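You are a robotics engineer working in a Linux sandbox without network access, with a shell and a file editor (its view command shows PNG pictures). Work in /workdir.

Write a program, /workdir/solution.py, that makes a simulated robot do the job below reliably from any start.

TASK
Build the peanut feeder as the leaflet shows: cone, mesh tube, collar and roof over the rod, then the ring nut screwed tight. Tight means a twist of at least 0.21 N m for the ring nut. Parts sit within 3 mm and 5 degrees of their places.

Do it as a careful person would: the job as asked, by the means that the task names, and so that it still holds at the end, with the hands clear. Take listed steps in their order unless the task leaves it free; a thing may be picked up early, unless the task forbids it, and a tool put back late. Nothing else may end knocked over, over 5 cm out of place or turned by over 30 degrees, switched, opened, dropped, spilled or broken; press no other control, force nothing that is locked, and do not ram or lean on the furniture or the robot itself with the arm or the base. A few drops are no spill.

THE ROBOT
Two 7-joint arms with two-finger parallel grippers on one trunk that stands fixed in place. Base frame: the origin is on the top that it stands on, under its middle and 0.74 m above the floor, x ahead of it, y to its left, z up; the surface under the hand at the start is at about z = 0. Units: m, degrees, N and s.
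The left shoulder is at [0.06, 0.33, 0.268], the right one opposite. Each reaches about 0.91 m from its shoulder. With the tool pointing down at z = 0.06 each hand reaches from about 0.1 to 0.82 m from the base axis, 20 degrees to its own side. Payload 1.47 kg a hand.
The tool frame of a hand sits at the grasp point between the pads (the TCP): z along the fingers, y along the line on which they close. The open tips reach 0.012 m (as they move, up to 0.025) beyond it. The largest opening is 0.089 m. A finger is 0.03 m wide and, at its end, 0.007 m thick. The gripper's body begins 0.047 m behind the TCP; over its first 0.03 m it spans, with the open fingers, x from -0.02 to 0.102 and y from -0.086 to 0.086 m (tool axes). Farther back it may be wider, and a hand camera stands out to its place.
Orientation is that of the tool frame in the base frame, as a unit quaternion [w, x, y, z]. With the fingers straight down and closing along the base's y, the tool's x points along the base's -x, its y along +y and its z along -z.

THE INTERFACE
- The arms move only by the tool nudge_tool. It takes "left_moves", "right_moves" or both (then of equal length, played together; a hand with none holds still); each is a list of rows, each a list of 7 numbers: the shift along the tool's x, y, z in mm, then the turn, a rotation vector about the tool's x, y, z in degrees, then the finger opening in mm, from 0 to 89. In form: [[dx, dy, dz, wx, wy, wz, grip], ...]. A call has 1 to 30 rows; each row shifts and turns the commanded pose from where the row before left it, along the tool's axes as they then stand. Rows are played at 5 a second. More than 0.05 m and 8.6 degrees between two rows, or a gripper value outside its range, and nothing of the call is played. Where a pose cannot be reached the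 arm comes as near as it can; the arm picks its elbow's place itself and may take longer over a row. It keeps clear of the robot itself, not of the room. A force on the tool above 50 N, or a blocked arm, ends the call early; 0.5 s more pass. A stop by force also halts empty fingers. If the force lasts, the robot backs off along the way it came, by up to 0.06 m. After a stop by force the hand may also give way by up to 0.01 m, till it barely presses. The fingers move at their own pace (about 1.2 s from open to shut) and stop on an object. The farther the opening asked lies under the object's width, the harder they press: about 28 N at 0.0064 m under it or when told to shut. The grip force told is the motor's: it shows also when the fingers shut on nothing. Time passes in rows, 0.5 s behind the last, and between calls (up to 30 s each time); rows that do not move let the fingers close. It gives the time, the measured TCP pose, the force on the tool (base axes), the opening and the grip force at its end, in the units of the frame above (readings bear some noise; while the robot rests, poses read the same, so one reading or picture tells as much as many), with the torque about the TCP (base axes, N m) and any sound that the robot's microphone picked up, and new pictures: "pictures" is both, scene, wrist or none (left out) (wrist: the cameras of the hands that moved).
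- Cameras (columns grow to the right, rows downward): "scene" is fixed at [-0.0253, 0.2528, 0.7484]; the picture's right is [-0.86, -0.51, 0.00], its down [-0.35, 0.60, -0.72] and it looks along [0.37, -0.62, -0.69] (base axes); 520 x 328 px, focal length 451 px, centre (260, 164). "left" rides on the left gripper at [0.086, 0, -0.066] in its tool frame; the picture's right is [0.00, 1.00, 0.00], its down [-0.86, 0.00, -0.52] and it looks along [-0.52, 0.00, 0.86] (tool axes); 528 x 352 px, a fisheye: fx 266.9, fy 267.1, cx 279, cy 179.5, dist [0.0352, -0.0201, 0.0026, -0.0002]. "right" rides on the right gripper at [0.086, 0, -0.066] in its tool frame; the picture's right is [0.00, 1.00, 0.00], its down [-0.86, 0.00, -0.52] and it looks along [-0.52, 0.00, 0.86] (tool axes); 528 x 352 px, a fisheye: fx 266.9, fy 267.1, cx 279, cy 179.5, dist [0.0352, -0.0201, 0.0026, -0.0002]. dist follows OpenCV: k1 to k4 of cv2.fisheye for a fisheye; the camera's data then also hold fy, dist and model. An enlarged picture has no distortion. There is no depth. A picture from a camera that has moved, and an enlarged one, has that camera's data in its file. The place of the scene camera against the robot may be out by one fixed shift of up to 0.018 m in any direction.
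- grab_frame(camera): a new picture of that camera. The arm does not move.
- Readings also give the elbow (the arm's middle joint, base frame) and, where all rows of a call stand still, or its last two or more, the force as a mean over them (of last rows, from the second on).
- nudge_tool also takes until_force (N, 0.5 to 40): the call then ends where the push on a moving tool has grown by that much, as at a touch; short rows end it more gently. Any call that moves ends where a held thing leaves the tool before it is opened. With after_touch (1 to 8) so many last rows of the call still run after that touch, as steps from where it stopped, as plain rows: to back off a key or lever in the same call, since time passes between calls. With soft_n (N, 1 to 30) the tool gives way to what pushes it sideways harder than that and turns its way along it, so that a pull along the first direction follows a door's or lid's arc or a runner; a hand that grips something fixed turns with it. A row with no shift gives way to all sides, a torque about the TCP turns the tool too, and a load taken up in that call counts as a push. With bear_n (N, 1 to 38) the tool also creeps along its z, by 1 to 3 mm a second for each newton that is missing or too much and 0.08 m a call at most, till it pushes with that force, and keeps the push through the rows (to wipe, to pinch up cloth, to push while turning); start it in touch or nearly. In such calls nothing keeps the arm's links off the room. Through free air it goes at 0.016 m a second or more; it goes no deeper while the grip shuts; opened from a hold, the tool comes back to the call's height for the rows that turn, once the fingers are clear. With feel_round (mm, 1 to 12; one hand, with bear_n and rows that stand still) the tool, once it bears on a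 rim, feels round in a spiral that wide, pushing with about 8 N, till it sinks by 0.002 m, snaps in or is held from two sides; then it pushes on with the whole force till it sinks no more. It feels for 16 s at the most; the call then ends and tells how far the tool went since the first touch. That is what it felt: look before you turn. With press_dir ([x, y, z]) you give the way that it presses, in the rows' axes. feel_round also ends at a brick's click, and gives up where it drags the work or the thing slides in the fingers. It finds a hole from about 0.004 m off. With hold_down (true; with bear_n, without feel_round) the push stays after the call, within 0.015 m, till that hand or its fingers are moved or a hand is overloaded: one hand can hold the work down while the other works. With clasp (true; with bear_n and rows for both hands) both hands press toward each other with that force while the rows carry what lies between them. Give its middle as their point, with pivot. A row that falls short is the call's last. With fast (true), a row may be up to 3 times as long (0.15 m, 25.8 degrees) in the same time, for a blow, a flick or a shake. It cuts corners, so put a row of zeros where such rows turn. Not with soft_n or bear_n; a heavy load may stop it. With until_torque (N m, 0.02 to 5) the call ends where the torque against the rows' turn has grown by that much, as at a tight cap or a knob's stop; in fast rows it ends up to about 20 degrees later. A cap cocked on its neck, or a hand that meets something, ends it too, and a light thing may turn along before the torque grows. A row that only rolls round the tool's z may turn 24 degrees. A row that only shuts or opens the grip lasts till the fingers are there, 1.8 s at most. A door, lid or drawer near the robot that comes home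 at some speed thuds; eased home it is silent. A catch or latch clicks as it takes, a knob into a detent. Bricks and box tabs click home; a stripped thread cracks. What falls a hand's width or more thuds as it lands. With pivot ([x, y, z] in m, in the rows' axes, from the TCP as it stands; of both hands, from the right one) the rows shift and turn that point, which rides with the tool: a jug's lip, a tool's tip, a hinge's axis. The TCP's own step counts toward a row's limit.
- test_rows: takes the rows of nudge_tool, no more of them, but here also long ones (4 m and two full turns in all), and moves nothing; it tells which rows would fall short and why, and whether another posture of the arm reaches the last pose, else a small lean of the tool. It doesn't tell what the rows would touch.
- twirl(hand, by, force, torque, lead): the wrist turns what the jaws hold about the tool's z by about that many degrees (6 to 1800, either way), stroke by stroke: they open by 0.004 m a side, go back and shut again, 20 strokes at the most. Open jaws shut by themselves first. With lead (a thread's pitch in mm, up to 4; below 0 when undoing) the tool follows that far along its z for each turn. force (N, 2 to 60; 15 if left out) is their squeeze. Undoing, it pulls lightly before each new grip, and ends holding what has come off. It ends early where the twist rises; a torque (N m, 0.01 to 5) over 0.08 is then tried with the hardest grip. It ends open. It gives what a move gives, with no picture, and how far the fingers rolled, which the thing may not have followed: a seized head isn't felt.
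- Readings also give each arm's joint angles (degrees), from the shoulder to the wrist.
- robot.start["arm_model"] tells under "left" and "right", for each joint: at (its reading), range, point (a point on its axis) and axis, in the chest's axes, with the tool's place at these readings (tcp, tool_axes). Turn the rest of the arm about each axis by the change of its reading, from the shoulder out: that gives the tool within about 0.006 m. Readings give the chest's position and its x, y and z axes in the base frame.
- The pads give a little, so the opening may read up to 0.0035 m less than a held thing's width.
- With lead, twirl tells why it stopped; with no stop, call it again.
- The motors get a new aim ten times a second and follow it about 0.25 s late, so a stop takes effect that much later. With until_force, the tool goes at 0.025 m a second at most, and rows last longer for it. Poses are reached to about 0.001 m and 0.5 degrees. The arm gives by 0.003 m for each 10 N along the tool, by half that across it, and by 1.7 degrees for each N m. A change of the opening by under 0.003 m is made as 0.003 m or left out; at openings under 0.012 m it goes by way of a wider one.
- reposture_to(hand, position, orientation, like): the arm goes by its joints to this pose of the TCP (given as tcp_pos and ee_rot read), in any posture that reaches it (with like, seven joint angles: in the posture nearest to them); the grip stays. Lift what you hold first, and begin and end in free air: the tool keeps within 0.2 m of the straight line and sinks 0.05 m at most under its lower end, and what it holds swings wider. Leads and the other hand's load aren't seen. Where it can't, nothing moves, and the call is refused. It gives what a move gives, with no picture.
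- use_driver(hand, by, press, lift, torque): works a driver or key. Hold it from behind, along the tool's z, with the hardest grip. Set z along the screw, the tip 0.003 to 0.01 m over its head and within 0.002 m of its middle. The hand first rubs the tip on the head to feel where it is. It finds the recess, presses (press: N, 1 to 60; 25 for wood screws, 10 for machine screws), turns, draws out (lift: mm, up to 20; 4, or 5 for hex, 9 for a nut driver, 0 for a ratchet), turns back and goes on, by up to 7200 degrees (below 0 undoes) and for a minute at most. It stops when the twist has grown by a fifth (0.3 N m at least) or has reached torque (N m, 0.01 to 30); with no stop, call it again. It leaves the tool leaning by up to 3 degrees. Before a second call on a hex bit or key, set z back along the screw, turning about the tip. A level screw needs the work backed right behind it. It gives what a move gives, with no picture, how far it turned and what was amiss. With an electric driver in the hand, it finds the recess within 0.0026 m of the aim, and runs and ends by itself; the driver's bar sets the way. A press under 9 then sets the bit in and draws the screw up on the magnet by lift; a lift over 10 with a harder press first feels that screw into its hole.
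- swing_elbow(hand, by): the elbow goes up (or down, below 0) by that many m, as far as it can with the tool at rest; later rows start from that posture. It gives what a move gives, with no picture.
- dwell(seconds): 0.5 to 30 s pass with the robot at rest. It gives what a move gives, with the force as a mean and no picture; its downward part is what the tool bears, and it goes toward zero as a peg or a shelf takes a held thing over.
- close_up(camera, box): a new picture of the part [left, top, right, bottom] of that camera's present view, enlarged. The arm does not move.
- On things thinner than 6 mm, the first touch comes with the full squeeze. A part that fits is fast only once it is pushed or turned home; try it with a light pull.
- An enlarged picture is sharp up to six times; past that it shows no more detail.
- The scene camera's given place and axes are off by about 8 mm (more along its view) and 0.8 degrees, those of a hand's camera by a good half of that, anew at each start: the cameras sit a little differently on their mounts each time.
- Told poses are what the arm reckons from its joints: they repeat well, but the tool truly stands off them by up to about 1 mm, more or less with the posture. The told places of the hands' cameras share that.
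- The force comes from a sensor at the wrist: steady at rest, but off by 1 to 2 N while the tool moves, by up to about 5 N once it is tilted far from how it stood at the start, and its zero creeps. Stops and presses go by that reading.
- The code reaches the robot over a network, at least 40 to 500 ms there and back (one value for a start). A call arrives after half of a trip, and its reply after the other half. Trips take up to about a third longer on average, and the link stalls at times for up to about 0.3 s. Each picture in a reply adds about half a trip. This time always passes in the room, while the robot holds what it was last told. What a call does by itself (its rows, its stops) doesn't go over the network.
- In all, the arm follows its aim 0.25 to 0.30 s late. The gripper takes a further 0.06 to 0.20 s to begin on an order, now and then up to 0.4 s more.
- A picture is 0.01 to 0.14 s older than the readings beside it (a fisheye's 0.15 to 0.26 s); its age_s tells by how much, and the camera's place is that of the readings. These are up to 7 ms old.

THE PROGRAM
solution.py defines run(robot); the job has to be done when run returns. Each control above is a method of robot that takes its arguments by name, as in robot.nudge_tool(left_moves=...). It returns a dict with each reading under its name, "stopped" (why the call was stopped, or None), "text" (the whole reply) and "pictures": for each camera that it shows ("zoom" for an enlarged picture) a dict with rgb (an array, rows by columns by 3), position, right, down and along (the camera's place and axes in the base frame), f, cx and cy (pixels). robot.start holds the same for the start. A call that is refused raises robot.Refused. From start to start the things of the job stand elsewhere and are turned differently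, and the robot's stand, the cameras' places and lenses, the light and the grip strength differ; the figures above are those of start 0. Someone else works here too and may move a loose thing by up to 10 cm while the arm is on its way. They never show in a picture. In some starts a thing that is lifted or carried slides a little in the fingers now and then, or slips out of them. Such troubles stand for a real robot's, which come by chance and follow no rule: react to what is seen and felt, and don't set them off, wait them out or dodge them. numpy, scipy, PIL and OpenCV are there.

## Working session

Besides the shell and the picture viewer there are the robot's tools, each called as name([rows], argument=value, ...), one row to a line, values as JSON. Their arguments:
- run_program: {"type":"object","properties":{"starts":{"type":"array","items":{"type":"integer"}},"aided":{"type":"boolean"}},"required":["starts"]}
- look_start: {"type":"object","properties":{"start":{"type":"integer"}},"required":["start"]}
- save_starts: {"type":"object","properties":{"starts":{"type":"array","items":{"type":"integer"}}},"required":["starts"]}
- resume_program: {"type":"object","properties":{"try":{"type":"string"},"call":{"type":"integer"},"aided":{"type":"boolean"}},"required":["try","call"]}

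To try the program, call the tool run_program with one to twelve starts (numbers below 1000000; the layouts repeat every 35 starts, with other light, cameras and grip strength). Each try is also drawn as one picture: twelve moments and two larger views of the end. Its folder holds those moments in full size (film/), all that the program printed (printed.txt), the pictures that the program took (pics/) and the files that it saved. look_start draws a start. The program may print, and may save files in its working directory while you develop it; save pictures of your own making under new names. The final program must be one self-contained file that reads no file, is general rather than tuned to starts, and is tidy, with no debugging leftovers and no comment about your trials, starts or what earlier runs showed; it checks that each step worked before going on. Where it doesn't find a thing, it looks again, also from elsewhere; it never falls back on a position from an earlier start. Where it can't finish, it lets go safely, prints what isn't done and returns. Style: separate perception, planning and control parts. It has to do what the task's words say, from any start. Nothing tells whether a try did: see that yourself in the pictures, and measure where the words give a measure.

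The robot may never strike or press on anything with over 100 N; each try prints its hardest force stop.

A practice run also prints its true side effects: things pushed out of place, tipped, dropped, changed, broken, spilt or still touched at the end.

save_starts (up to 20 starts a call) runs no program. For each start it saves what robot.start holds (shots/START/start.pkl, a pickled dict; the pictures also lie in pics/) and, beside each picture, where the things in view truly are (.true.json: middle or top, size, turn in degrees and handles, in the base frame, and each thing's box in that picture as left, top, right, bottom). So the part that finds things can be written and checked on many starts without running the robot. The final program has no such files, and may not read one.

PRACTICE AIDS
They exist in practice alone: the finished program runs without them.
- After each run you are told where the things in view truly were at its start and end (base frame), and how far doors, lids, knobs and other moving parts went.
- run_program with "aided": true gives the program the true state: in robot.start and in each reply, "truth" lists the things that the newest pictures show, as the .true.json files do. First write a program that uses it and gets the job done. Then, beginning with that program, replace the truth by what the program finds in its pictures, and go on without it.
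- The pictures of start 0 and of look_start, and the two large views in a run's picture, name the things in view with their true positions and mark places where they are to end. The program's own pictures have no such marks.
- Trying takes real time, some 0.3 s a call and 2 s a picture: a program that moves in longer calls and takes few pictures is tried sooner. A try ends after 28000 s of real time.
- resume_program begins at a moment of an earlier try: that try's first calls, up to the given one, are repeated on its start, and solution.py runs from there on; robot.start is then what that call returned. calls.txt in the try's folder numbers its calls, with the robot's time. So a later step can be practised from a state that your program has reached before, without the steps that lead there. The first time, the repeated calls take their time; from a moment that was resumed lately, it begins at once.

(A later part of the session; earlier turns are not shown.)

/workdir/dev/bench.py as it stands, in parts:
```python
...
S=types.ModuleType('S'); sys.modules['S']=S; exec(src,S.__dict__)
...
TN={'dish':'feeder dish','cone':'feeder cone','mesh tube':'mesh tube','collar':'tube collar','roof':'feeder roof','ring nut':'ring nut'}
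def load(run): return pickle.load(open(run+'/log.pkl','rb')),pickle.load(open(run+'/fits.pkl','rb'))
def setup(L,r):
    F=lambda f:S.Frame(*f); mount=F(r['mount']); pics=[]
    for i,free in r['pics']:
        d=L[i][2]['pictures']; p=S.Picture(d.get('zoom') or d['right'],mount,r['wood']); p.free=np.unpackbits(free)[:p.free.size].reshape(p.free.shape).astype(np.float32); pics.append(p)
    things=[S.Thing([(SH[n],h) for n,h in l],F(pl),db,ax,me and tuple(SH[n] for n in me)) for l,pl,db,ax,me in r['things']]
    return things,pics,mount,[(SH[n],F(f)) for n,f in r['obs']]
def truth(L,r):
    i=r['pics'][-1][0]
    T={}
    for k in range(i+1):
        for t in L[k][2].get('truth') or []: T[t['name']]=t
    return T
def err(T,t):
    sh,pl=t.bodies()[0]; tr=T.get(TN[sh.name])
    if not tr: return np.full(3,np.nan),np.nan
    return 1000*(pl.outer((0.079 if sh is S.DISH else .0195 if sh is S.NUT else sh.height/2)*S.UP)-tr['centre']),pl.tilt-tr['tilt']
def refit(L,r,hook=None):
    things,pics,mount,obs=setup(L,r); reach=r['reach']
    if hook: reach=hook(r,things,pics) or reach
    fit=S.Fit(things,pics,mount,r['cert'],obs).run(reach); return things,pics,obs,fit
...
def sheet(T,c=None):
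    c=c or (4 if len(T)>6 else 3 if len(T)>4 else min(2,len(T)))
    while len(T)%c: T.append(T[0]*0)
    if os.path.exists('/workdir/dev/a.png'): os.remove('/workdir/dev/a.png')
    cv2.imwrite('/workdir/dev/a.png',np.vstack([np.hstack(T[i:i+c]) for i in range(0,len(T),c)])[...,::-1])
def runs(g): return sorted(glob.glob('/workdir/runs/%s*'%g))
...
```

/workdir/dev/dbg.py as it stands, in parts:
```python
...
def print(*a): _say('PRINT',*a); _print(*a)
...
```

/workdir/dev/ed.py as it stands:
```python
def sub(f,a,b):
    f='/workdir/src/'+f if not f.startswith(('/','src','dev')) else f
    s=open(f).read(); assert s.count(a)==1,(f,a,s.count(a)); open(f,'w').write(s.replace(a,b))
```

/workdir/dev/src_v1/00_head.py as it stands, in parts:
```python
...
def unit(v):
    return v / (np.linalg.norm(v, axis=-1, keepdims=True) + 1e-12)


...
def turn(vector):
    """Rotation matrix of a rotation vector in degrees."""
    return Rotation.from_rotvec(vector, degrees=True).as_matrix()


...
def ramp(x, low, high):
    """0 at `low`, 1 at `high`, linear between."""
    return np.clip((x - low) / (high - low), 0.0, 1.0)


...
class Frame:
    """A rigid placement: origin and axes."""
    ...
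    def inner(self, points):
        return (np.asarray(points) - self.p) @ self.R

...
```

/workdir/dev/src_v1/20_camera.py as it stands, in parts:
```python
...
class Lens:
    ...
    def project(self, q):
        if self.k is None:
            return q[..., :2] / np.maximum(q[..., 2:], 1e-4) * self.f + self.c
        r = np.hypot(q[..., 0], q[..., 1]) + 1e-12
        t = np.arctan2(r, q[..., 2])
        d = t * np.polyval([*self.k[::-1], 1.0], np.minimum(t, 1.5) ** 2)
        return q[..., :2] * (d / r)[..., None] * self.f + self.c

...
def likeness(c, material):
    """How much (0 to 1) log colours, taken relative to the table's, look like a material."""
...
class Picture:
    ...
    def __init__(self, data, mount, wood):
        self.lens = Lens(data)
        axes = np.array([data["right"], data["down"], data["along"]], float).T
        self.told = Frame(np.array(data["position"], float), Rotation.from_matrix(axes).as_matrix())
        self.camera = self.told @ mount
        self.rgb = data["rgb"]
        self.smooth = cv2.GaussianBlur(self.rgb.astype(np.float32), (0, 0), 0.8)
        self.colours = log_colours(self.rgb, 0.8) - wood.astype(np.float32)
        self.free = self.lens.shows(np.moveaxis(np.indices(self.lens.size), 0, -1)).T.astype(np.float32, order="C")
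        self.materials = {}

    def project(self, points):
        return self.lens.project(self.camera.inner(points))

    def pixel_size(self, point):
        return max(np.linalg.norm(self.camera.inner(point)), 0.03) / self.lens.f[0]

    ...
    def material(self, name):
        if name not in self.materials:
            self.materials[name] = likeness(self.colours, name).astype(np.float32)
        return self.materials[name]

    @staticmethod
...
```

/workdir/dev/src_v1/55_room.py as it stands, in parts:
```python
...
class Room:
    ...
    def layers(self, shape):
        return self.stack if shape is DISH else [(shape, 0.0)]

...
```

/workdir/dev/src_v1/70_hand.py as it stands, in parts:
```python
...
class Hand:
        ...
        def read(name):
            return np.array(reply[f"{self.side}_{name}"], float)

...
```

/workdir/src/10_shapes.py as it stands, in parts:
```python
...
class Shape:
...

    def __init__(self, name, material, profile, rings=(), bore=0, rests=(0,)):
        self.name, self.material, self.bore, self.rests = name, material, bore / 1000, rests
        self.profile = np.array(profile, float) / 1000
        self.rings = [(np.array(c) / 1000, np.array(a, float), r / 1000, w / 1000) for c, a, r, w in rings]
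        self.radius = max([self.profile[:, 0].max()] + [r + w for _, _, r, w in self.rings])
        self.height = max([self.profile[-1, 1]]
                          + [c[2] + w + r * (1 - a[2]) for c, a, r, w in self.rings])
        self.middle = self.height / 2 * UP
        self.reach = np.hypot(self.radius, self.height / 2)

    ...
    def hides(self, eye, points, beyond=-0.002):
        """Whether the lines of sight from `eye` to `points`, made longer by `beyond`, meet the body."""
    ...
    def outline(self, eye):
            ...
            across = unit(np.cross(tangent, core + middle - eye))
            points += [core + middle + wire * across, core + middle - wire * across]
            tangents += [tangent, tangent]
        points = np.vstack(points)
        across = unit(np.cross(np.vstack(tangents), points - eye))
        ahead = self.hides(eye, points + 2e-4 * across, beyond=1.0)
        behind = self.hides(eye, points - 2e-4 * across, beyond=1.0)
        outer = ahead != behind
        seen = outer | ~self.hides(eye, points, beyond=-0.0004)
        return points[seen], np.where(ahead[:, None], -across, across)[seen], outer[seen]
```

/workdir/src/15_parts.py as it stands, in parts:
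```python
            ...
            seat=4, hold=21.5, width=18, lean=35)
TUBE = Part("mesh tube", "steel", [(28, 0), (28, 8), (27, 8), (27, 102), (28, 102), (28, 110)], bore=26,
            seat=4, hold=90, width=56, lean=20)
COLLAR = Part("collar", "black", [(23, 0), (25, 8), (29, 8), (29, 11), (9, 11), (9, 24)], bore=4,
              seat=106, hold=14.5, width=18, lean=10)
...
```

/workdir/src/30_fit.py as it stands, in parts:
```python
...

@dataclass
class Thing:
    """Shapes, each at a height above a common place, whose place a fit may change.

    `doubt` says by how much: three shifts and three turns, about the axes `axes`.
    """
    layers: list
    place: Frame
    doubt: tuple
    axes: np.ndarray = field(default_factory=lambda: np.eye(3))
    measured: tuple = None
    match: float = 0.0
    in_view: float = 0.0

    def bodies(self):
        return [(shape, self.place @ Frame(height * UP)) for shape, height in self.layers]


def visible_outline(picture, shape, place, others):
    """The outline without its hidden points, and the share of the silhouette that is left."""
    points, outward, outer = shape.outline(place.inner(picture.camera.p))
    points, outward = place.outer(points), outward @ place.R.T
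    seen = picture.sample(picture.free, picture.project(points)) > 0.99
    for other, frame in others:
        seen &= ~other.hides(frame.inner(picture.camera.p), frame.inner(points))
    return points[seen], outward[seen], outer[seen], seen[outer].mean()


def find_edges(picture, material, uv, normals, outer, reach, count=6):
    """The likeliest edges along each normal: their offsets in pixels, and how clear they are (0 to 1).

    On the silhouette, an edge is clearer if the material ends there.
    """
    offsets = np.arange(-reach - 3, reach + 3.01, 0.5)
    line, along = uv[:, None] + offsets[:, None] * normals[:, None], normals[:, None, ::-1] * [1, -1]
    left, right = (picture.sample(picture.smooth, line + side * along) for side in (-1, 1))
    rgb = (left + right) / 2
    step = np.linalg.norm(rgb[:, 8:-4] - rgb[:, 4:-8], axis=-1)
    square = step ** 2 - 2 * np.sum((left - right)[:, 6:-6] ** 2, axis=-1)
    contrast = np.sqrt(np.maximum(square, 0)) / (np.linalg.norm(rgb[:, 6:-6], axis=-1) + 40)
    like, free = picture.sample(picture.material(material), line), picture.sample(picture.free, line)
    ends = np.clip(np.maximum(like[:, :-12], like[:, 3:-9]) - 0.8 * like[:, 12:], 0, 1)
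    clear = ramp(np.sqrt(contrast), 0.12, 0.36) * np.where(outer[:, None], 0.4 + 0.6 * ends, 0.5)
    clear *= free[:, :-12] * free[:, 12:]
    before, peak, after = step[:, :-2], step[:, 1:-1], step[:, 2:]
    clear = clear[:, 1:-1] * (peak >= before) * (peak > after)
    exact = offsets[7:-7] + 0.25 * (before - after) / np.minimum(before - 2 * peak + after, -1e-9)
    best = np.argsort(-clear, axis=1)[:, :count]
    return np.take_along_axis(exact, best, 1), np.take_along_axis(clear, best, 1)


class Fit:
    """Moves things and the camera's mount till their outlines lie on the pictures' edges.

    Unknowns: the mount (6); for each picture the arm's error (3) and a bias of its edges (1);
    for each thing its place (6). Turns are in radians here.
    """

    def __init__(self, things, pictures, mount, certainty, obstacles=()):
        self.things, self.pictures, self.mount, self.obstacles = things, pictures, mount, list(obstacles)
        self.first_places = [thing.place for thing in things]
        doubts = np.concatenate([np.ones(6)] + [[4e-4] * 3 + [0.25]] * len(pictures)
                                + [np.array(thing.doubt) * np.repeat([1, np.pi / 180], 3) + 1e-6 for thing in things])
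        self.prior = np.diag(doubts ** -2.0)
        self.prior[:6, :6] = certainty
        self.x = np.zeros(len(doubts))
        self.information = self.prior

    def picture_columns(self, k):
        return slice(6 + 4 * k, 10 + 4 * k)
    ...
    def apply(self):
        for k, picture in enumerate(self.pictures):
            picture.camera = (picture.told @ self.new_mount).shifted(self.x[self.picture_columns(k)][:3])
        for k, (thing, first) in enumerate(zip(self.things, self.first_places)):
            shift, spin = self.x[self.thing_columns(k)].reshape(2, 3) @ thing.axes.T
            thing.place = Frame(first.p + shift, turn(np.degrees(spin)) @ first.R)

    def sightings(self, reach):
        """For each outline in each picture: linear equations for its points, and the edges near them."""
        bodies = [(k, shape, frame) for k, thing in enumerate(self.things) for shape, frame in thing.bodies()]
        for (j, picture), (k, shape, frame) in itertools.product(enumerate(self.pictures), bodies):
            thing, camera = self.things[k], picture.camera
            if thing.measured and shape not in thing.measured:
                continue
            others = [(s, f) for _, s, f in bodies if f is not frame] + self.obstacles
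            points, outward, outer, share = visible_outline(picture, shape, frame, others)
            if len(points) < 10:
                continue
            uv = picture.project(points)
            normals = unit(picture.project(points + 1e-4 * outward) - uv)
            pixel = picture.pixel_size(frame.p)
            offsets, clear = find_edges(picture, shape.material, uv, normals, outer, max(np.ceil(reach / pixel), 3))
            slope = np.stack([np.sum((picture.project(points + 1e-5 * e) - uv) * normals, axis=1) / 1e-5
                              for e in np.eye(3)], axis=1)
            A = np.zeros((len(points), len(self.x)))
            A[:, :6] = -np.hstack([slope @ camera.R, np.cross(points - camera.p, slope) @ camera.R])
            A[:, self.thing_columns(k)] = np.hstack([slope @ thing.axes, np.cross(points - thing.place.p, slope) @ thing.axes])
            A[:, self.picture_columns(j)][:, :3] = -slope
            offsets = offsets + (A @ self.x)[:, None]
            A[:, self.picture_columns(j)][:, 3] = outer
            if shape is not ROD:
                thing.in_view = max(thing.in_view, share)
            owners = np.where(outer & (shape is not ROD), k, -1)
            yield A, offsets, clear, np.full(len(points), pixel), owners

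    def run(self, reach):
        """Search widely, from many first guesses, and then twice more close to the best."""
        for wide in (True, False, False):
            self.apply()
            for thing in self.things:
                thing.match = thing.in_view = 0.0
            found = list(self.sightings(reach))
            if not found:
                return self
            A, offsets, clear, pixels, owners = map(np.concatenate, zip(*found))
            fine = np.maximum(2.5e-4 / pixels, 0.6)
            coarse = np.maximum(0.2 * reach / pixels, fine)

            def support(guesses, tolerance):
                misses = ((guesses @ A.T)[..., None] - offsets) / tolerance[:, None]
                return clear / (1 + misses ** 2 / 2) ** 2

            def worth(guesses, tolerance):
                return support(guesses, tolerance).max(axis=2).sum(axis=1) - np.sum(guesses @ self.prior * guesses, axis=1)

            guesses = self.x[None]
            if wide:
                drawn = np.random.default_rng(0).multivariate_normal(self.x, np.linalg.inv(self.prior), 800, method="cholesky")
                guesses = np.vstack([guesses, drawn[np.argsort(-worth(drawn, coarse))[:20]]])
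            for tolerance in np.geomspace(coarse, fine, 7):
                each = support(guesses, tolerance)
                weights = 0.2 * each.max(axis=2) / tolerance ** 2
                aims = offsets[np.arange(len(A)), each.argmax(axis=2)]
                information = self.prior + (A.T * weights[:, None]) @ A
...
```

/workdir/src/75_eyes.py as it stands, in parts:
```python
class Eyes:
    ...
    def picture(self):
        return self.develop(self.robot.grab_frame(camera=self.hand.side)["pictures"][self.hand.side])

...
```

View /workdir/dev/a.png

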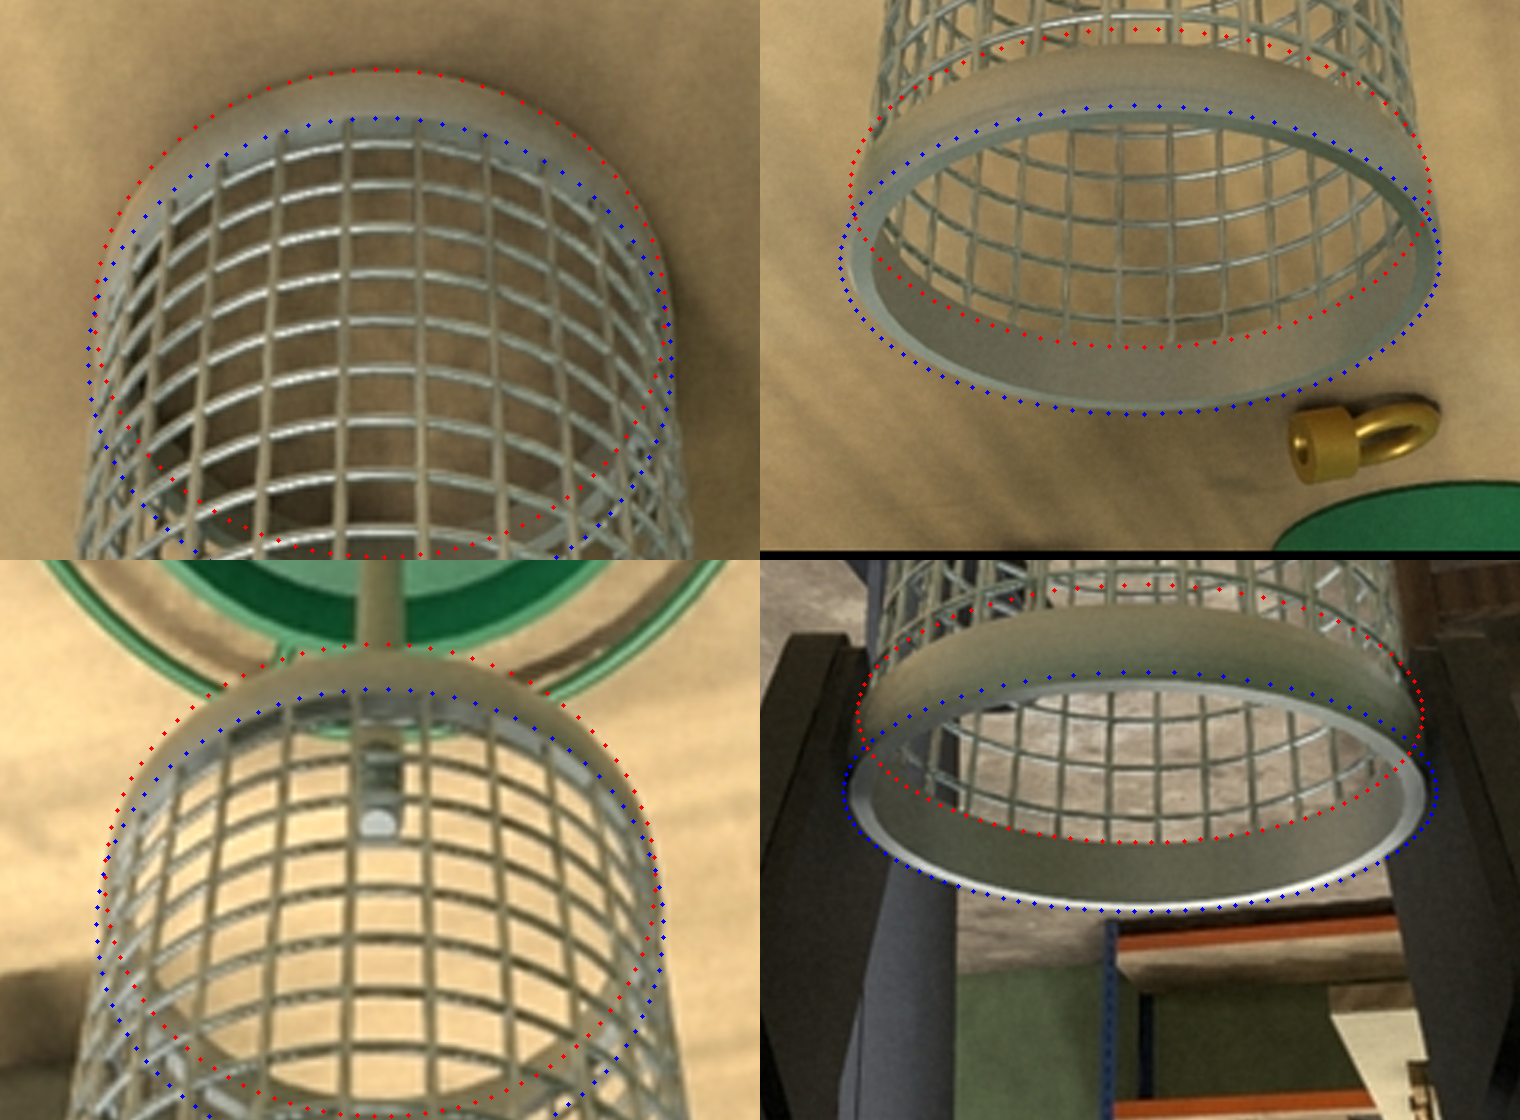

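```bash
cd /workdir/dev && python3 - <<'E'
from ed import sub
sub('15_parts.py','[(28, 0), (28, 8), (27, 8), (27, 102), (28, 102), (28, 110)], bore=26','[(27.5, 0), (27.5, 7), (26.8, 7), (26.8, 103), (27.5, 103), (27.5, 110)], bore=25')
E
cat > t_res.py <<'E'
from bench import *
import collections
acc=collections.defaultdict(list)
for run in runs(sys.argv[1]):
  L,F=load(run)
  for r in F:
    name=r['things'][0][0][0][0]
    if len(r['pics'])>1 or len(r['things'])>1 or r['who']=='calibrate' or name not in sys.argv[2]: continue
    T=truth(L,r); things,pics,mount,obs=setup(L,r); t=things[0]; sh=t.layers[0][0]
    if np.abs(mount.p).sum()==0 or r['out'][0][1]<.3: continue
    if name=='mesh tube':
        t.place=S.Frame(np.array(T[name]['centre'])+[0,0,-.055-t.layers[0][1]]) if T[name]['tilt']<1 else None
        if t.place is None: continue
        t.doubt=tuple(np.minimum(t.doubt,[.001,.001,.0006,.4,.4,.4]))
    S.Fit(things,pics,mount,r['cert'],obs).run(0.003 if name=='mesh tube' else r['reach']); p=pics[0]; f=t.bodies()[0][1]
    pts,out,outer,_=S.visible_outline(p,sh,f,obs+t.bodies()[1:]); uv=p.project(pts); n=S.unit(p.project(pts+1e-4*out)-uv); px=p.pixel_size(f.p)
    off,cl=S.find_edges(p,sh.material,uv,n,outer,max(np.ceil(.0015/px),3)); k=(cl/(1+(off*px/.0008)**2)).argmax(1); off=off[np.arange(len(k)),k]; cl=cl[np.arange(len(k)),k]
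    loc=f.inner(pts); rz=np.c_[np.hypot(loc[:,0],loc[:,1]),loc[:,2]]; rad=S.unit(loc*[1,1,0])@f.R.T
    J=np.c_[((p.project(pts+1e-5*rad)-uv)*n).sum(1),((p.project(pts+1e-5*f.R[:,2])-uv)*n).sum(1)]/1e-2
    V=np.vstack([sh.profile,[sh.bore,sh.height]]); d=np.linalg.norm(rz[:,None]-V,axis=2); ids=np.where(d.min(1)<1e-5,d.argmin(1),-1)
    for i in set(ids): acc[name,i,tuple((V[i]*1000).round(1).tolist()) if i>=0 else 'side'].append(np.c_[J*px*1000,off*px*1000,cl][ids==i])
for k in sorted(acc,key=lambda k:k[:2]):
    a=np.vstack(acc[k]); x=np.zeros(2)
    for _ in range(10):
        w=a[:,3]/(1+((a[:,:2]@x-a[:,2])/.3)**2)**2; H=(a[:,:2].T*w)@a[:,:2]+np.eye(2)*.5; x=np.linalg.solve(H,(a[:,:2].T*w)@a[:,2])
    print(k[0],k[2],'dr,dz',x.round(2),'sd',(0.3*np.sqrt(np.diag(np.linalg.inv(H)))*3).round(2),'n',len(a),'w %.2f'%w.mean())
E
python3 t_res.py 020 "mesh tube,collar,cone,roof,dish"
```

```text
collar side dr,dz [-0.06 -0.01] sd [0.3  1.27] n 12 w 0.54
collar (23.0, 0.0) dr,dz [ 0.1  -0.08] sd [0.86 0.97] n 17 w 0.31
collar (29.0, 8.0) dr,dz [ 0.03 -0.54] sd [0.17 0.51] n 106 w 0.27
collar (29.0, 11.0) dr,dz [0.   0.06] sd [0.08 0.17] n 218 w 0.63
collar (9.0, 11.0) dr,dz [-0.01  0.07] sd [0.53 0.98] n 22 w 0.19
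collar (9.0, 24.0) dr,dz [ 0.02 -0.  ] sd [0.24 0.37] n 64 w 0.23
collar (4.0, 24.0) dr,dz [-0.45 -0.27] sd [0.27 0.4 ] n 32 w 0.33
cone side dr,dz [-0.03  0.05] sd [0.16 0.33] n 64 w 0.78
cone (23.0, 0.0) dr,dz [-0.02 -0.04] sd [0.11 0.16] n 129 w 0.82
cone (23.0, 2.0) dr,dz [-0.02  0.  ] sd [0.08 0.16] n 188 w 0.72
cone (9.0, 18.0) dr,dz [0.03 0.07] sd [0.67 0.57] n 25 w 0.20
cone (9.0, 33.0) dr,dz [0.03 0.03] sd [0.17 0.17] n 79 w 0.53
cone (4.0, 33.0) dr,dz [-0.43  0.05] sd [0.32 0.35] n 28 w 0.37
dish side dr,dz [-0.01 -0.03] sd [0.02 0.08] n 1760 w 0.70
dish (46.0, 0.0) dr,dz [ 0.01 -0.04] sd [0.88 1.05] n 16 w 0.08
dish (54.0, 14.7) dr,dz [0.   0.03] sd [0.04 0.13] n 560 w 0.79
mesh tube side dr,dz [ 0.22 -0.01] sd [0.05 1.19] n 416 w 0.45
mesh tube (27.5, 0.0) dr,dz [0.03 0.45] sd [0.16 0.56] n 182 w 0.29
mesh tube (27.5, 7.0) dr,dz [0.11 0.77] sd [0.14 0.55] n 198 w 0.19
mesh tube (26.8, 7.0) dr,dz [0.04 0.17] sd [0.36 0.78] n 147 w 0.16
mesh tube (27.5, 103.0) dr,dz [-0.07  0.09] sd [0.16 0.22] n 143 w 0.16
mesh tube (27.5, 110.0) dr,dz [-0.04  0.04] sd [0.07 0.07] n 326 w 0.41
mesh tube (25.0, 110.0) dr,dz [ 0.23 -0.09] sd [0.11 0.08] n 319 w 0.23
roof side dr,dz [ 0.01 -0.  ] sd [0.29 1.27] n 12 w 0.55
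roof (56.0, 0.0) dr,dz [0.05 0.18] sd [0.11 0.49] n 119 w 0.50
roof (56.0, 1.8) dr,dz [-0.01  0.01] sd [0.06 0.16] n 408 w 0.75
roof (12.0, 20.0) dr,dz [-0.02 -0.04] sd [0.43 0.71] n 25 w 0.36
roof (12.0, 36.0) dr,dz [0.02 0.02] sd [0.15 0.26] n 82 w 0.39
roof (4.0, 36.0) dr,dz [-0.49  0.05] sd [0.24 0.4 ] n 28 w 0.44
```

```bash
cd /workdir/dev && python3 - <<'E'
from ed import sub
sub('15_parts.py','(26.8, 7), (26.8, 103), (27.5, 103), (27.5, 110)], bore=25,','(27, 7), (27, 103), (27.5, 103), (27.5, 110)], bore=25.3,\n            see_through=True,')
s=open('../src/15_parts.py').read().replace('bore=4,','bore=3.5,').replace('(25, 8), (29, 8)','(25, 7.7), (29, 7.7)'); open('../src/15_parts.py','w').write(s)
sub('10_shapes.py','''bore=0, rests=(0,)):
        self.name, self.material, self.bore, self.rests = name, material, bore / 1000, rests''','''bore=0, see_through=False, rests=(0,)):
        self.name, self.material, self.rests = name, material, rests
        self.bore, self.see_through = bore / 1000, see_through''')
sub('10_shapes.py','''        seen = outer | ~self.hides(eye, points, beyond=-0.0004)''','''        seen = outer | self.see_through | ~self.hides(eye, points, beyond=-0.0004)''')
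E
cat > t_held.py <<'E'
from bench import *
from multiprocessing import Pool
def job(a):
    run,k=a; L,F=load(run); r=F[k]; T=truth(L,r); out=[]; rng=np.random.default_rng(1); t0=time.time()
    for n in range(6):
        def hook(r,things,pics):
            t=things[0]; sh=t.layers[0][0]; tr=T[TN[sh.name]]
            e=err(T,t)[0]/1000
            t.place=S.Frame(t.place.p-e+t.axes[:,0]*rng.uniform(-.004,.004)+S.UP*rng.uniform(0,.012),S.turn(t.axes[:,1]*rng.uniform(-6,6))@t.place.R)
            side=t.doubt[3]; t.doubt=(0.005,0.0005,0.007,side,5,side); return 0.016
        th=refit(L,r,hook)[0][0]; e,tl=err(T,th); out.append('%.1f,%.1f,%.1f t%.0f m%.2f'%(*e,tl,th.match))
    return '%s %d %s: '%(os.path.basename(run)[:12],r['idx'],th.layers[0][0].name)+' | '.join(out)+' %.1fs'%((time.time()-t0)/6)
J=[(run,k) for run in runs(sys.argv[1]) for k,r in enumerate(load(run)[1]) if r['who']=='measure_over_rod' and len(r['things'])==1]
for l in Pool(2).map(job,J): print(l)
E
export OMP_NUM_THREADS=1 OPENBLAS_NUM_THREADS=1; python3 t_held.py 020
```

```text
020_start0 42 cone: 0.7,0.0,0.6 t1 m0.88 | 0.8,0.0,0.5 t1 m0.89 | 0.8,0.0,0.5 t1 m0.89 | 0.7,0.1,0.6 t1 m0.89 | 0.7,0.0,0.6 t1 m0.89 | 0.7,0.0,0.5 t1 m0.89 0.2s
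020_start0 66 mesh tube: 1.9,-0.5,7.7 t-0 m0.50 | 0.9,-0.2,0.2 t-0 m0.68 | 0.9,-0.2,0.2 t-0 m0.68 | 1.8,-0.5,7.7 t-0 m0.51 | 1.9,-0.5,7.7 t-0 m0.51 | 0.9,-0.2,0.2 t-0 m0.68 0.4s
020_start0 79 mesh tube: 3.1,-0.4,6.5 t3 m0.51 | 1.1,0.1,0.0 t-1 m0.67 | 1.6,-0.0,0.1 t0 m0.66 | -0.5,0.3,5.8 t-1 m0.42 | 2.7,-0.2,6.5 t2 m0.50 | 1.6,0.0,0.1 t0 m0.67 0.4s
020_start0 91 mesh tube: 0.8,-0.1,7.4 t0 m0.52 | 0.6,-0.1,0.1 t0 m0.68 | 0.6,-0.1,0.1 t0 m0.68 | 1.2,-0.1,7.5 t0 m0.50 | 1.1,-0.1,7.5 t0 m0.50 | 0.5,-0.1,0.1 t0 m0.68 0.4s
020_start0 103 mesh tube: 2.1,-0.4,6.4 t2 m0.56 | 1.0,-0.1,0.1 t0 m0.62 | 1.0,-0.1,0.1 t0 m0.62 | 1.1,-0.2,6.5 t1 m0.52 | 2.8,-0.6,6.5 t3 m0.52 | 2.1,-0.4,0.3 t2 m0.63 0.4s
020_start0 115 mesh tube: 0.9,-0.1,7.2 t0 m0.49 | 0.5,-0.1,-0.2 t1 m0.65 | 0.5,-0.1,-0.2 t1 m0.65 | 0.9,-0.1,7.2 t0 m0.49 | 1.3,-0.1,6.1 t1 m0.48 | 0.4,-0.1,-0.2 t1 m0.65 0.4s
020_start0 139 collar: 2.5,-0.7,9.6 t5 m0.53 | -0.1,-0.0,0.3 t2 m0.50 | -0.1,-0.0,0.3 t2 m0.50 | -0.1,-0.0,5.1 t1 m0.52 | 0.1,-0.1,5.9 t2 m0.53 | -0.2,-0.0,0.2 t2 m0.51 0.1s
020_start0 176 roof: 0.2,0.4,-0.4 t0 m0.74 | 0.2,0.4,-0.5 t0 m0.74 | 0.2,0.4,-0.5 t0 m0.74 | 0.2,0.4,-0.5 t0 m0.74 | 0.2,0.4,-0.5 t0 m0.73 | 0.2,0.4,-0.5 t0 m0.74 0.1s
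020_start0 202 ring nut: 1.5,-0.2,13.1 t1 m0.18 | 1.2,0.1,0.1 t0 m0.91 | 1.2,0.1,0.1 t0 m0.91 | 1.2,0.1,0.0 t0 m0.91 | 1.2,0.1,0.1 t0 m0.91 | 1.1,0.1,-0.1 t0 m0.91 0.1s
```

```bash
cd /workdir/dev && python3 - <<'E'
from ed import sub
s=open('../src/30_fit.py').read()
a=s.index('    def run(self, reach):')
s=s[:a]+'''    def run(self, reach):
        """Search widely, from many first guesses, and then twice more close to the best."""
        drawn = np.random.default_rng(0).multivariate_normal(self.x, 1.5 * np.linalg.inv(self.prior), 200, method="cholesky")
        for guesses in (drawn, drawn[:0], drawn[:0]):
            self.apply()
            for thing in self.things:
                thing.match = thing.in_view = 0.0
            found = list(self.sightings(reach))
            if not found:
                return self
            *columns, owners = map(np.concatenate, zip(*found))
            edges = Edges(*columns, self.prior)
            guesses = np.vstack([edges.settle(guesses, 0.08 * reach), edges.settle(self.x[None], 0.25 * reach)])
            self.x = guesses[np.argmax(edges.worth(guesses, 0))]
            self.information = edges.equations(self.x[None], 0)[0][0]
            for k, thing in enumerate(self.things):
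                thing.match = edges.support(self.x, 5e-4).max(axis=1)[owners == k].sum() / max(np.sum(owners == k), 1)
            reach = max(reach / 4, 0.0015)
        self.apply()
        return self
'''
a=s.index('class Fit:')
s=s[:a]+'''@dataclass
class Edges:
    """Outline points that move by `slopes @ x` pixels, and the edges that each of them may belong to."""
    slopes: np.ndarray
    offsets: np.ndarray
    clear: np.ndarray
    pixel_sizes: np.ndarray
    prior: np.ndarray

    def pixels(self, tolerance):
        return np.maximum(max(tolerance, 2.5e-4) / self.pixel_sizes, 0.6)

    def support(self, guesses, tolerance):
        misses = ((guesses @ self.slopes.T)[..., None] - self.offsets) / self.pixels(tolerance)[:, None]
        return self.clear / (1 + misses ** 2 / 2) ** 2

    def worth(self, guesses, tolerance):
        return self.support(guesses, tolerance).max(axis=2).sum(axis=1) - np.sum(guesses @ self.prior * guesses, axis=1)

    def equations(self, guesses, tolerance):
        """Normal equations that draw each point to its best edge."""
        support = self.support(guesses, tolerance)
        weights = 0.2 * support.max(axis=2) / self.pixels(tolerance) ** 2
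        aims = self.offsets[np.arange(len(self.offsets)), support.argmax(axis=2)]
        return self.prior + (self.slopes.T * weights[:, None]) @ self.slopes, ((weights * aims) @ self.slopes)[..., None]

    def settle(self, guesses, tolerance):
        """Improve the guesses with a shrinking tolerance, dropping the worse ones on the way."""
        for step, tolerance in enumerate(np.geomspace(tolerance, 2.5e-4, 9)):
            guesses = np.linalg.solve(*self.equations(guesses, tolerance))[..., 0]
            guesses = guesses[np.argsort(-self.worth(guesses, tolerance))[:max(120 >> step, 8)]]
        return guesses


'''+s[a:]
open('../src/30_fit.py','w').write(s)
E
export OMP_NUM_THREADS=1 OPENBLAS_NUM_THREADS=1; python3 t_held.py 020
```

```text
020_start0 42 cone: 0.7,0.0,0.6 t1 m0.89 | 0.8,0.0,0.5 t1 m0.89 | 0.8,0.0,0.5 t1 m0.89 | 0.7,0.1,0.6 t1 m0.89 | 0.7,0.0,0.6 t1 m0.89 | 0.7,0.0,0.5 t1 m0.89 0.2s
020_start0 66 mesh tube: 1.9,-0.5,7.7 t-0 m0.47 | 0.9,-0.2,0.2 t-0 m0.64 | 1.5,-0.4,0.3 t1 m0.63 | 1.3,-0.3,6.6 t-1 m0.47 | 1.8,-0.5,6.5 t0 m0.47 | 2.1,-0.5,-0.3 t-0 m0.55 0.4s
020_start0 79 mesh tube: 3.8,-0.6,7.6 t3 m0.46 | 1.1,0.1,0.0 t-1 m0.63 | 1.1,0.1,0.0 t-1 m0.63 | 2.1,-0.1,6.6 t-1 m0.48 | 1.9,-0.1,7.3 t1 m0.50 | 1.5,0.0,-0.8 t1 m0.54 0.4s
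020_start0 91 mesh tube: 1.2,-0.1,7.5 t0 m0.46 | 0.6,-0.1,0.1 t0 m0.64 | 1.1,-0.1,-0.7 t1 m0.53 | 1.4,-0.1,7.4 t1 m0.47 | 1.4,-0.1,7.4 t1 m0.47 | 0.5,-0.1,0.1 t0 m0.64 0.4s
020_start0 103 mesh tube: 1.9,-0.3,6.5 t1 m0.51 | 1.0,-0.1,0.1 t0 m0.59 | 1.6,-0.3,-0.7 t1 m0.57 | 2.3,-0.4,7.5 t2 m0.53 | 2.3,-0.5,7.5 t2 m0.52 | 1.6,-0.3,-0.7 t1 m0.57 0.4s
020_start0 115 mesh tube: 1.1,-0.1,7.2 t0 m0.47 | 0.5,-0.1,-0.2 t1 m0.61 | 0.7,-0.1,-1.2 t0 m0.55 | 1.2,-0.1,7.2 t1 m0.47 | 1.4,-0.1,6.2 t1 m0.43 | 0.4,-0.1,-1.2 t0 m0.55 0.4s
020_start0 139 collar: 2.5,-0.8,9.6 t5 m0.52 | -0.1,-0.0,0.3 t2 m0.50 | -0.1,-0.0,0.3 t2 m0.50 | -0.4,0.0,4.3 t0 m0.51 | 0.7,-0.2,6.9 t3 m0.54 | -0.2,-0.0,0.2 t2 m0.50 0.2s
020_start0 176 roof: 0.2,0.4,-0.4 t0 m0.74 | 0.2,0.4,-0.5 t0 m0.73 | 0.2,0.4,-0.5 t0 m0.74 | 0.1,0.4,-0.5 t0 m0.74 | 0.2,0.4,-0.5 t0 m0.74 | 0.2,0.4,-0.5 t0 m0.74 0.2s
020_start0 202 ring nut: 1.5,-0.2,13.1 t1 m0.18 | 1.2,0.1,0.1 t0 m0.90 | 1.2,0.1,0.1 t0 m0.90 | 1.2,0.1,0.0 t0 m0.91 | 1.2,0.1,0.1 t0 m0.91 | 1.1,0.1,-0.1 t0 m0.91 0.1s
```

```bash
cd /workdir/dev && python3 - <<'E'
from ed import sub
sub('30_fit.py','''            self.x = guesses[np.argmax(edges.worth(guesses, 0))]
''','''            worth = edges.worth(guesses, 0)
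            self.x, self.score = guesses[np.argmax(worth)], worth.max() / len(owners)
''')
sub('30_fit.py','''        self.information = self.prior

''','''        self.information, self.score = self.prior, 0.0

''')
sub('30_fit.py','self.prior), 200, method','self.prior), 80, method')
sub('30_fit.py','max(120 >> step, 8)','max(60 >> step, 6)')
s=open('t_held.py').read()
s=s.replace("side=t.doubt[3]; t.doubt=(0.005,0.0005,0.007,side,5,side); return 0.016","side=t.doubt[3]; t.doubt=(0.003,0.0005,0.003,side,3,side)")
s=s.replace("th=refit(L,r,hook)[0][0];","""things,pics,mount,obs=setup(L,r); hook(r,things,pics); t=things[0]
        tries=[S.Thing(t.layers,S.Frame(t.place.p-d*S.UP,S.turn(t.axes[:,1]*a)@t.place.R),t.doubt,t.axes) for d in (0,.005,.01,.015) for a in (-4,4)]
        sc=[S.Fit([x],pics,mount,r['cert']).run(.006).score for x in tries]; th=tries[np.argmax(sc)];""").replace("m%.2f'%(*e,tl,th.match)","m%.2f s%.2f'%(*e,tl,th.match,max(sc))").replace('range(6)','range(5)').replace('/6)','/5)')
open('t_held.py','w').write(s)
E
export OMP_NUM_THREADS=1 OPENBLAS_NUM_THREADS=1; python3 t_held.py 020
```

```text
020_start0 42 cone: 0.7,0.0,0.5 t1 m0.89 s0.65 | 0.9,-0.0,0.6 t1 m0.89 s0.64 | 0.8,0.0,0.5 t1 m0.88 s0.63 | 0.5,0.1,0.5 t1 m0.88 s0.62 | 0.7,0.1,0.5 t1 m0.89 s0.65 1.0s
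020_start0 66 mesh tube: 1.4,-0.4,-0.2 t-1 m0.54 s0.25 | 1.5,-0.4,0.1 t1 m0.62 s0.24 | 0.9,-0.2,0.1 t-0 m0.64 s0.27 | 1.2,-0.3,0.2 t1 m0.63 s0.24 | 1.8,-0.5,0.4 t-1 m0.55 s0.24 2.3s
020_start0 79 mesh tube: 1.5,0.0,-0.4 t-1 m0.55 s0.24 | 1.7,-0.0,0.2 t0 m0.63 s0.24 | 1.9,-0.1,1.3 t-0 m0.58 s0.24 | 2.8,-0.3,1.3 t2 m0.52 s0.20 | 1.6,0.0,6.5 t-1 m0.49 s0.23 2.5s
020_start0 91 mesh tube: 0.5,-0.1,-0.1 t0 m0.64 s0.25 | 0.7,-0.1,0.2 t0 m0.64 s0.25 | 1.3,-0.1,0.2 t1 m0.64 s0.24 | 0.6,-0.1,7.4 t1 m0.44 s0.21 | 0.4,-0.1,-0.1 t0 m0.64 s0.25 1.6s
020_start0 103 mesh tube: 1.8,-0.4,1.3 t0 m0.55 s0.23 | 1.9,-0.4,1.3 t0 m0.55 s0.23 | 2.5,-0.5,-0.2 t0 m0.53 s0.21 | 1.3,-0.2,6.5 t1 m0.50 s0.22 | 1.5,-0.3,0.2 t1 m0.62 s0.24 2.3s
020_start0 115 mesh tube: 1.0,-0.1,7.1 t0 m0.46 s0.22 | 0.6,-0.1,-0.1 t0 m0.62 s0.24 | 1.2,-0.1,6.2 t1 m0.48 s0.22 | 0.9,-0.1,6.2 t1 m0.48 s0.21 | 0.4,-0.1,-0.2 t1 m0.62 s0.25 1.6s
020_start0 139 collar: -0.2,-0.0,0.3 t2 m0.50 s0.32 | 0.1,-0.1,0.2 t2 m0.51 s0.31 | 0.1,-0.1,0.3 t3 m0.50 s0.32 | -0.3,0.0,0.1 t2 m0.50 s0.31 | -0.2,0.0,0.2 t2 m0.50 s0.33 0.7s
020_start0 176 roof: 0.2,0.4,-0.5 t0 m0.74 s0.53 | 0.3,0.3,-0.6 t0 m0.74 s0.51 | 0.3,0.3,-0.5 t0 m0.74 s0.52 | 0.1,0.5,-0.5 t0 m0.73 s0.50 | 0.2,0.4,-0.5 t0 m0.74 s0.53 1.1s
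020_start0 202 ring nut: 1.1,0.1,-0.0 t0 m0.91 s0.78 | 1.1,0.1,-0.2 t0 m0.91 s0.77 | 1.0,0.1,-0.0 t0 m0.91 s0.77 | 1.0,0.1,-0.2 t0 m0.91 s0.77 | 1.0,0.1,-0.2 t0 m0.91 s0.78 0.6s
```

```bash
cd /workdir/dev && python3 - <<'E'
from bench import *
L,F=load(runs('020')[0]); T=[]
for idx in (55,79,103):
    r=[r for r in F if r['idx']==idx][0]; things,pics,mount,obs=setup(L,r); p=pics[0]
    px=p.pixel_size(things[0].bodies()[0][1].outer(S.TUBE.middle)); k=int(.0035/px)|1; print(k)
    T.append(cv2.medianBlur(p.rgb,k))
for idx in (55,79,103):
    r=[r for r in F if r['idx']==idx][0]; things,pics,mount,obs=setup(L,r); p=pics[0]
    px=p.pixel_size(things[0].bodies()[0][1].outer(S.TUBE.middle)); k=int(.002/px)|1
    g=cv2.GaussianBlur(np.log(p.rgb.astype(np.float32).mean(2)+20),(0,0),.8); m=np.hypot(cv2.Sobel(g,-1,1,0),cv2.Sobel(g,-1,0,1))/8
    e=cv2.morphologyEx(m,cv2.MORPH_CLOSE,cv2.getStructuringElement(cv2.MORPH_ELLIPSE,(2*k+1,2*k+1)))
    T.append(np.repeat((255*S.ramp(e,.06,0.0)).astype(np.uint8)[...,None],3,2))
sheet(T,3)
E
```

```text
11
9
9
```

View /workdir/dev/a.png

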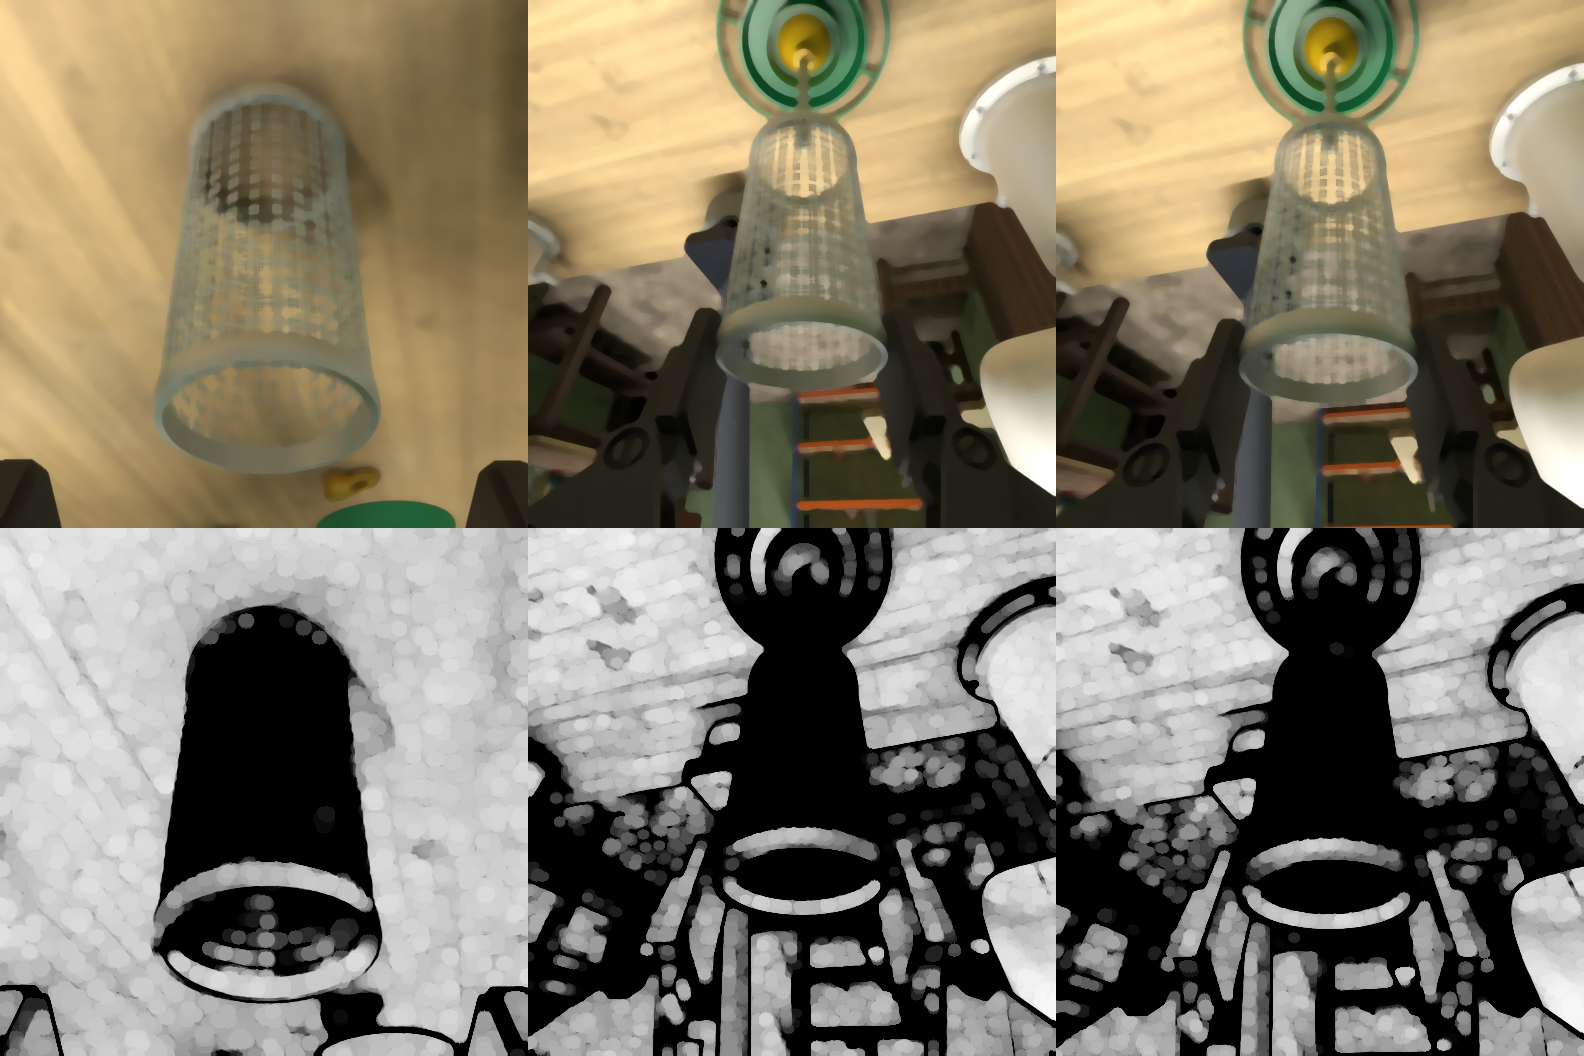

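```bash
cd /workdir/dev && python3 - <<'E'
from ed import sub
s=open('../src/30_fit.py').read()
a=s.index('def find_edges'); b=s.index('@dataclass\nclass Edges')
s=s[:a]+'''def find_edges(picture, material, uv, normals, outer, reach, pixel):
    """The likeliest edges along each normal: their offsets in pixels, and how clear they are (0 to 1).

    An edge is clear if it runs along the outline and has a calm side, unlike a wire of the mesh;
    on the silhouette, the material should also end there.
    """
    span = max(np.ceil(reach / pixel), 3)
    offsets = np.arange(-span, span + 0.1, 0.5)

    def sample(image, across, along=0):
        line = uv[:, None] + (offsets + across)[:, None] * normals[:, None]
        return picture.sample(image, line + along * normals[:, None, ::-1] * [1, -1])

    step = np.linalg.norm(sample(picture.smooth, 1) - sample(picture.smooth, -1), axis=-1)
    crossing = np.linalg.norm(sample(picture.smooth, 0, 1) - sample(picture.smooth, 0, -1), axis=-1)
    busy, like = picture.busy(int(0.002 / pixel)), picture.material(material)
    noise = np.hypot(1.4 * crossing, 1.2 * np.minimum(sample(busy, -5), sample(busy, 5)))
    contrast = np.sqrt(np.maximum(step ** 2 - noise ** 2, 0)) / (np.linalg.norm(sample(picture.smooth, 0), axis=-1) + 40)
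    ends = np.clip(np.maximum(sample(like, -3), sample(like, -1.5)) - 0.8 * sample(like, 3), 0, 1)
    clear = ramp(np.sqrt(contrast), 0.12, 0.36) * np.where(outer[:, None], 0.5 + 0.5 * ends, 0.6)
    clear *= sample(picture.free, -3) * sample(picture.free, 3)
    before, peak, after = step[:, :-2], step[:, 1:-1], step[:, 2:]
    clear = clear[:, 1:-1] * (peak >= before) * (peak > after)
    exact = offsets[1:-1] + 0.25 * (before - after) / np.minimum(before - 2 * peak + after, -1e-9)
    best = np.argsort(-clear, axis=1)[:, :5]
    return np.take_along_axis(exact, best, 1), np.take_along_axis(clear, best, 1)


'''+s[b:]
open('../src/30_fit.py','w').write(s)
sub('30_fit.py','outer, max(np.ceil(reach / pixel), 3))','outer, reach, pixel)')
sub('20_camera.py','''        self.materials = {}
''','''        self.maps = {}
''')
sub('20_camera.py','''        if name not in self.materials:
            self.materials[name] = likeness(self.colours, name).astype(np.float32)
        return self.materials[name]
''','''        if name not in self.maps:
            self.maps[name] = likeness(self.colours, name).astype(np.float32)
        return self.maps[name]

    def busy(self, radius):
        """The strength of the edges round each pixel, 0 in plain patches wider than twice the radius."""
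        if radius not in self.maps:
            edges = 2 * np.linalg.norm(np.dstack(np.gradient(self.smooth, axis=(0, 1))), axis=-1)
            self.maps[radius] = cv2.morphologyEx(edges, cv2.MORPH_CLOSE, np.ones((2 * radius + 1,) * 2))
        return self.maps[radius]
''')
sub('dev/../dev/t_res.py' if 0 else '/workdir/dev/t_res.py','outer,max(np.ceil(.0015/px),3))','outer,.0015,px)')
E
export OMP_NUM_THREADS=1 OPENBLAS_NUM_THREADS=1; python3 t_held.py 020
```

```text
020_start0 42 cone: 0.7,0.0,0.5 t1 m0.88 s0.66 | 0.9,-0.0,0.6 t1 m0.88 s0.65 | 0.8,0.0,0.5 t1 m0.88 s0.65 | 0.5,0.1,0.5 t1 m0.88 s0.64 | 0.7,0.1,0.5 t1 m0.88 s0.66 1.1s
020_start0 66 mesh tube: 1.0,-0.2,0.1 t-0 m0.59 s0.23 | 1.7,-0.4,-0.3 t-1 m0.51 s0.22 | 1.2,-0.3,0.2 t-0 m0.58 s0.23 | 0.8,-0.2,0.0 t-0 m0.59 s0.22 | 1.5,-0.4,0.3 t-1 m0.56 s0.22 2.5s
020_start0 79 mesh tube: 1.1,0.1,0.1 t-1 m0.61 s0.24 | 1.3,0.1,0.2 t-1 m0.62 s0.23 | 1.9,-0.1,-0.4 t-0 m0.53 s0.22 | 1.5,0.1,-0.6 t-0 m0.54 s0.22 | 1.1,0.1,0.0 t-1 m0.61 s0.24 2.7s
020_start0 91 mesh tube: 0.7,-0.1,0.2 t0 m0.59 s0.23 | 0.9,-0.1,0.3 t0 m0.59 s0.23 | 0.7,-0.1,0.1 t0 m0.60 s0.23 | 0.5,-0.1,-0.1 t0 m0.59 s0.22 | 0.6,-0.1,0.1 t0 m0.59 s0.23 2.7s
020_start0 103 mesh tube: 1.7,-0.3,-0.2 t1 m0.52 s0.21 | 2.5,-0.5,-0.2 t0 m0.53 s0.21 | 2.5,-0.5,-0.2 t0 m0.53 s0.21 | 1.6,-0.3,0.2 t1 m0.60 s0.20 | 2.1,-0.4,0.4 t1 m0.52 s0.21 2.5s
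020_start0 115 mesh tube: 0.6,-0.1,-0.1 t1 m0.58 s0.22 | 0.8,-0.1,-0.0 t1 m0.58 s0.21 | 0.7,-0.1,0.0 t1 m0.58 s0.21 | 0.4,-0.1,-0.4 t1 m0.58 s0.22 | 0.5,-0.1,-0.2 t1 m0.58 s0.22 2.7s
020_start0 139 collar: -0.1,-0.0,0.3 t2 m0.53 s0.34 | 0.1,-0.1,0.2 t2 m0.53 s0.33 | 0.1,-0.1,0.3 t3 m0.53 s0.33 | -0.3,0.0,0.1 t2 m0.53 s0.34 | -0.2,0.0,0.2 t2 m0.53 s0.35 1.2s
020_start0 176 roof: 0.2,0.4,-0.5 t0 m0.77 s0.57 | 0.3,0.3,-0.6 t0 m0.77 s0.54 | 0.3,0.3,-0.5 t0 m0.77 s0.55 | 0.1,0.5,-0.5 t0 m0.77 s0.55 | 0.2,0.4,-0.5 t0 m0.77 s0.56 1.2s
020_start0 202 ring nut: 1.0,0.1,-0.1 t1 m0.81 s0.70 | 1.1,0.1,0.0 t0 m0.81 s0.69 | 0.9,0.1,-0.1 t1 m0.81 s0.69 | 1.1,0.1,-0.1 t1 m0.81 s0.69 | 1.1,0.1,0.0 t0 m0.81 s0.69 1.0s
```

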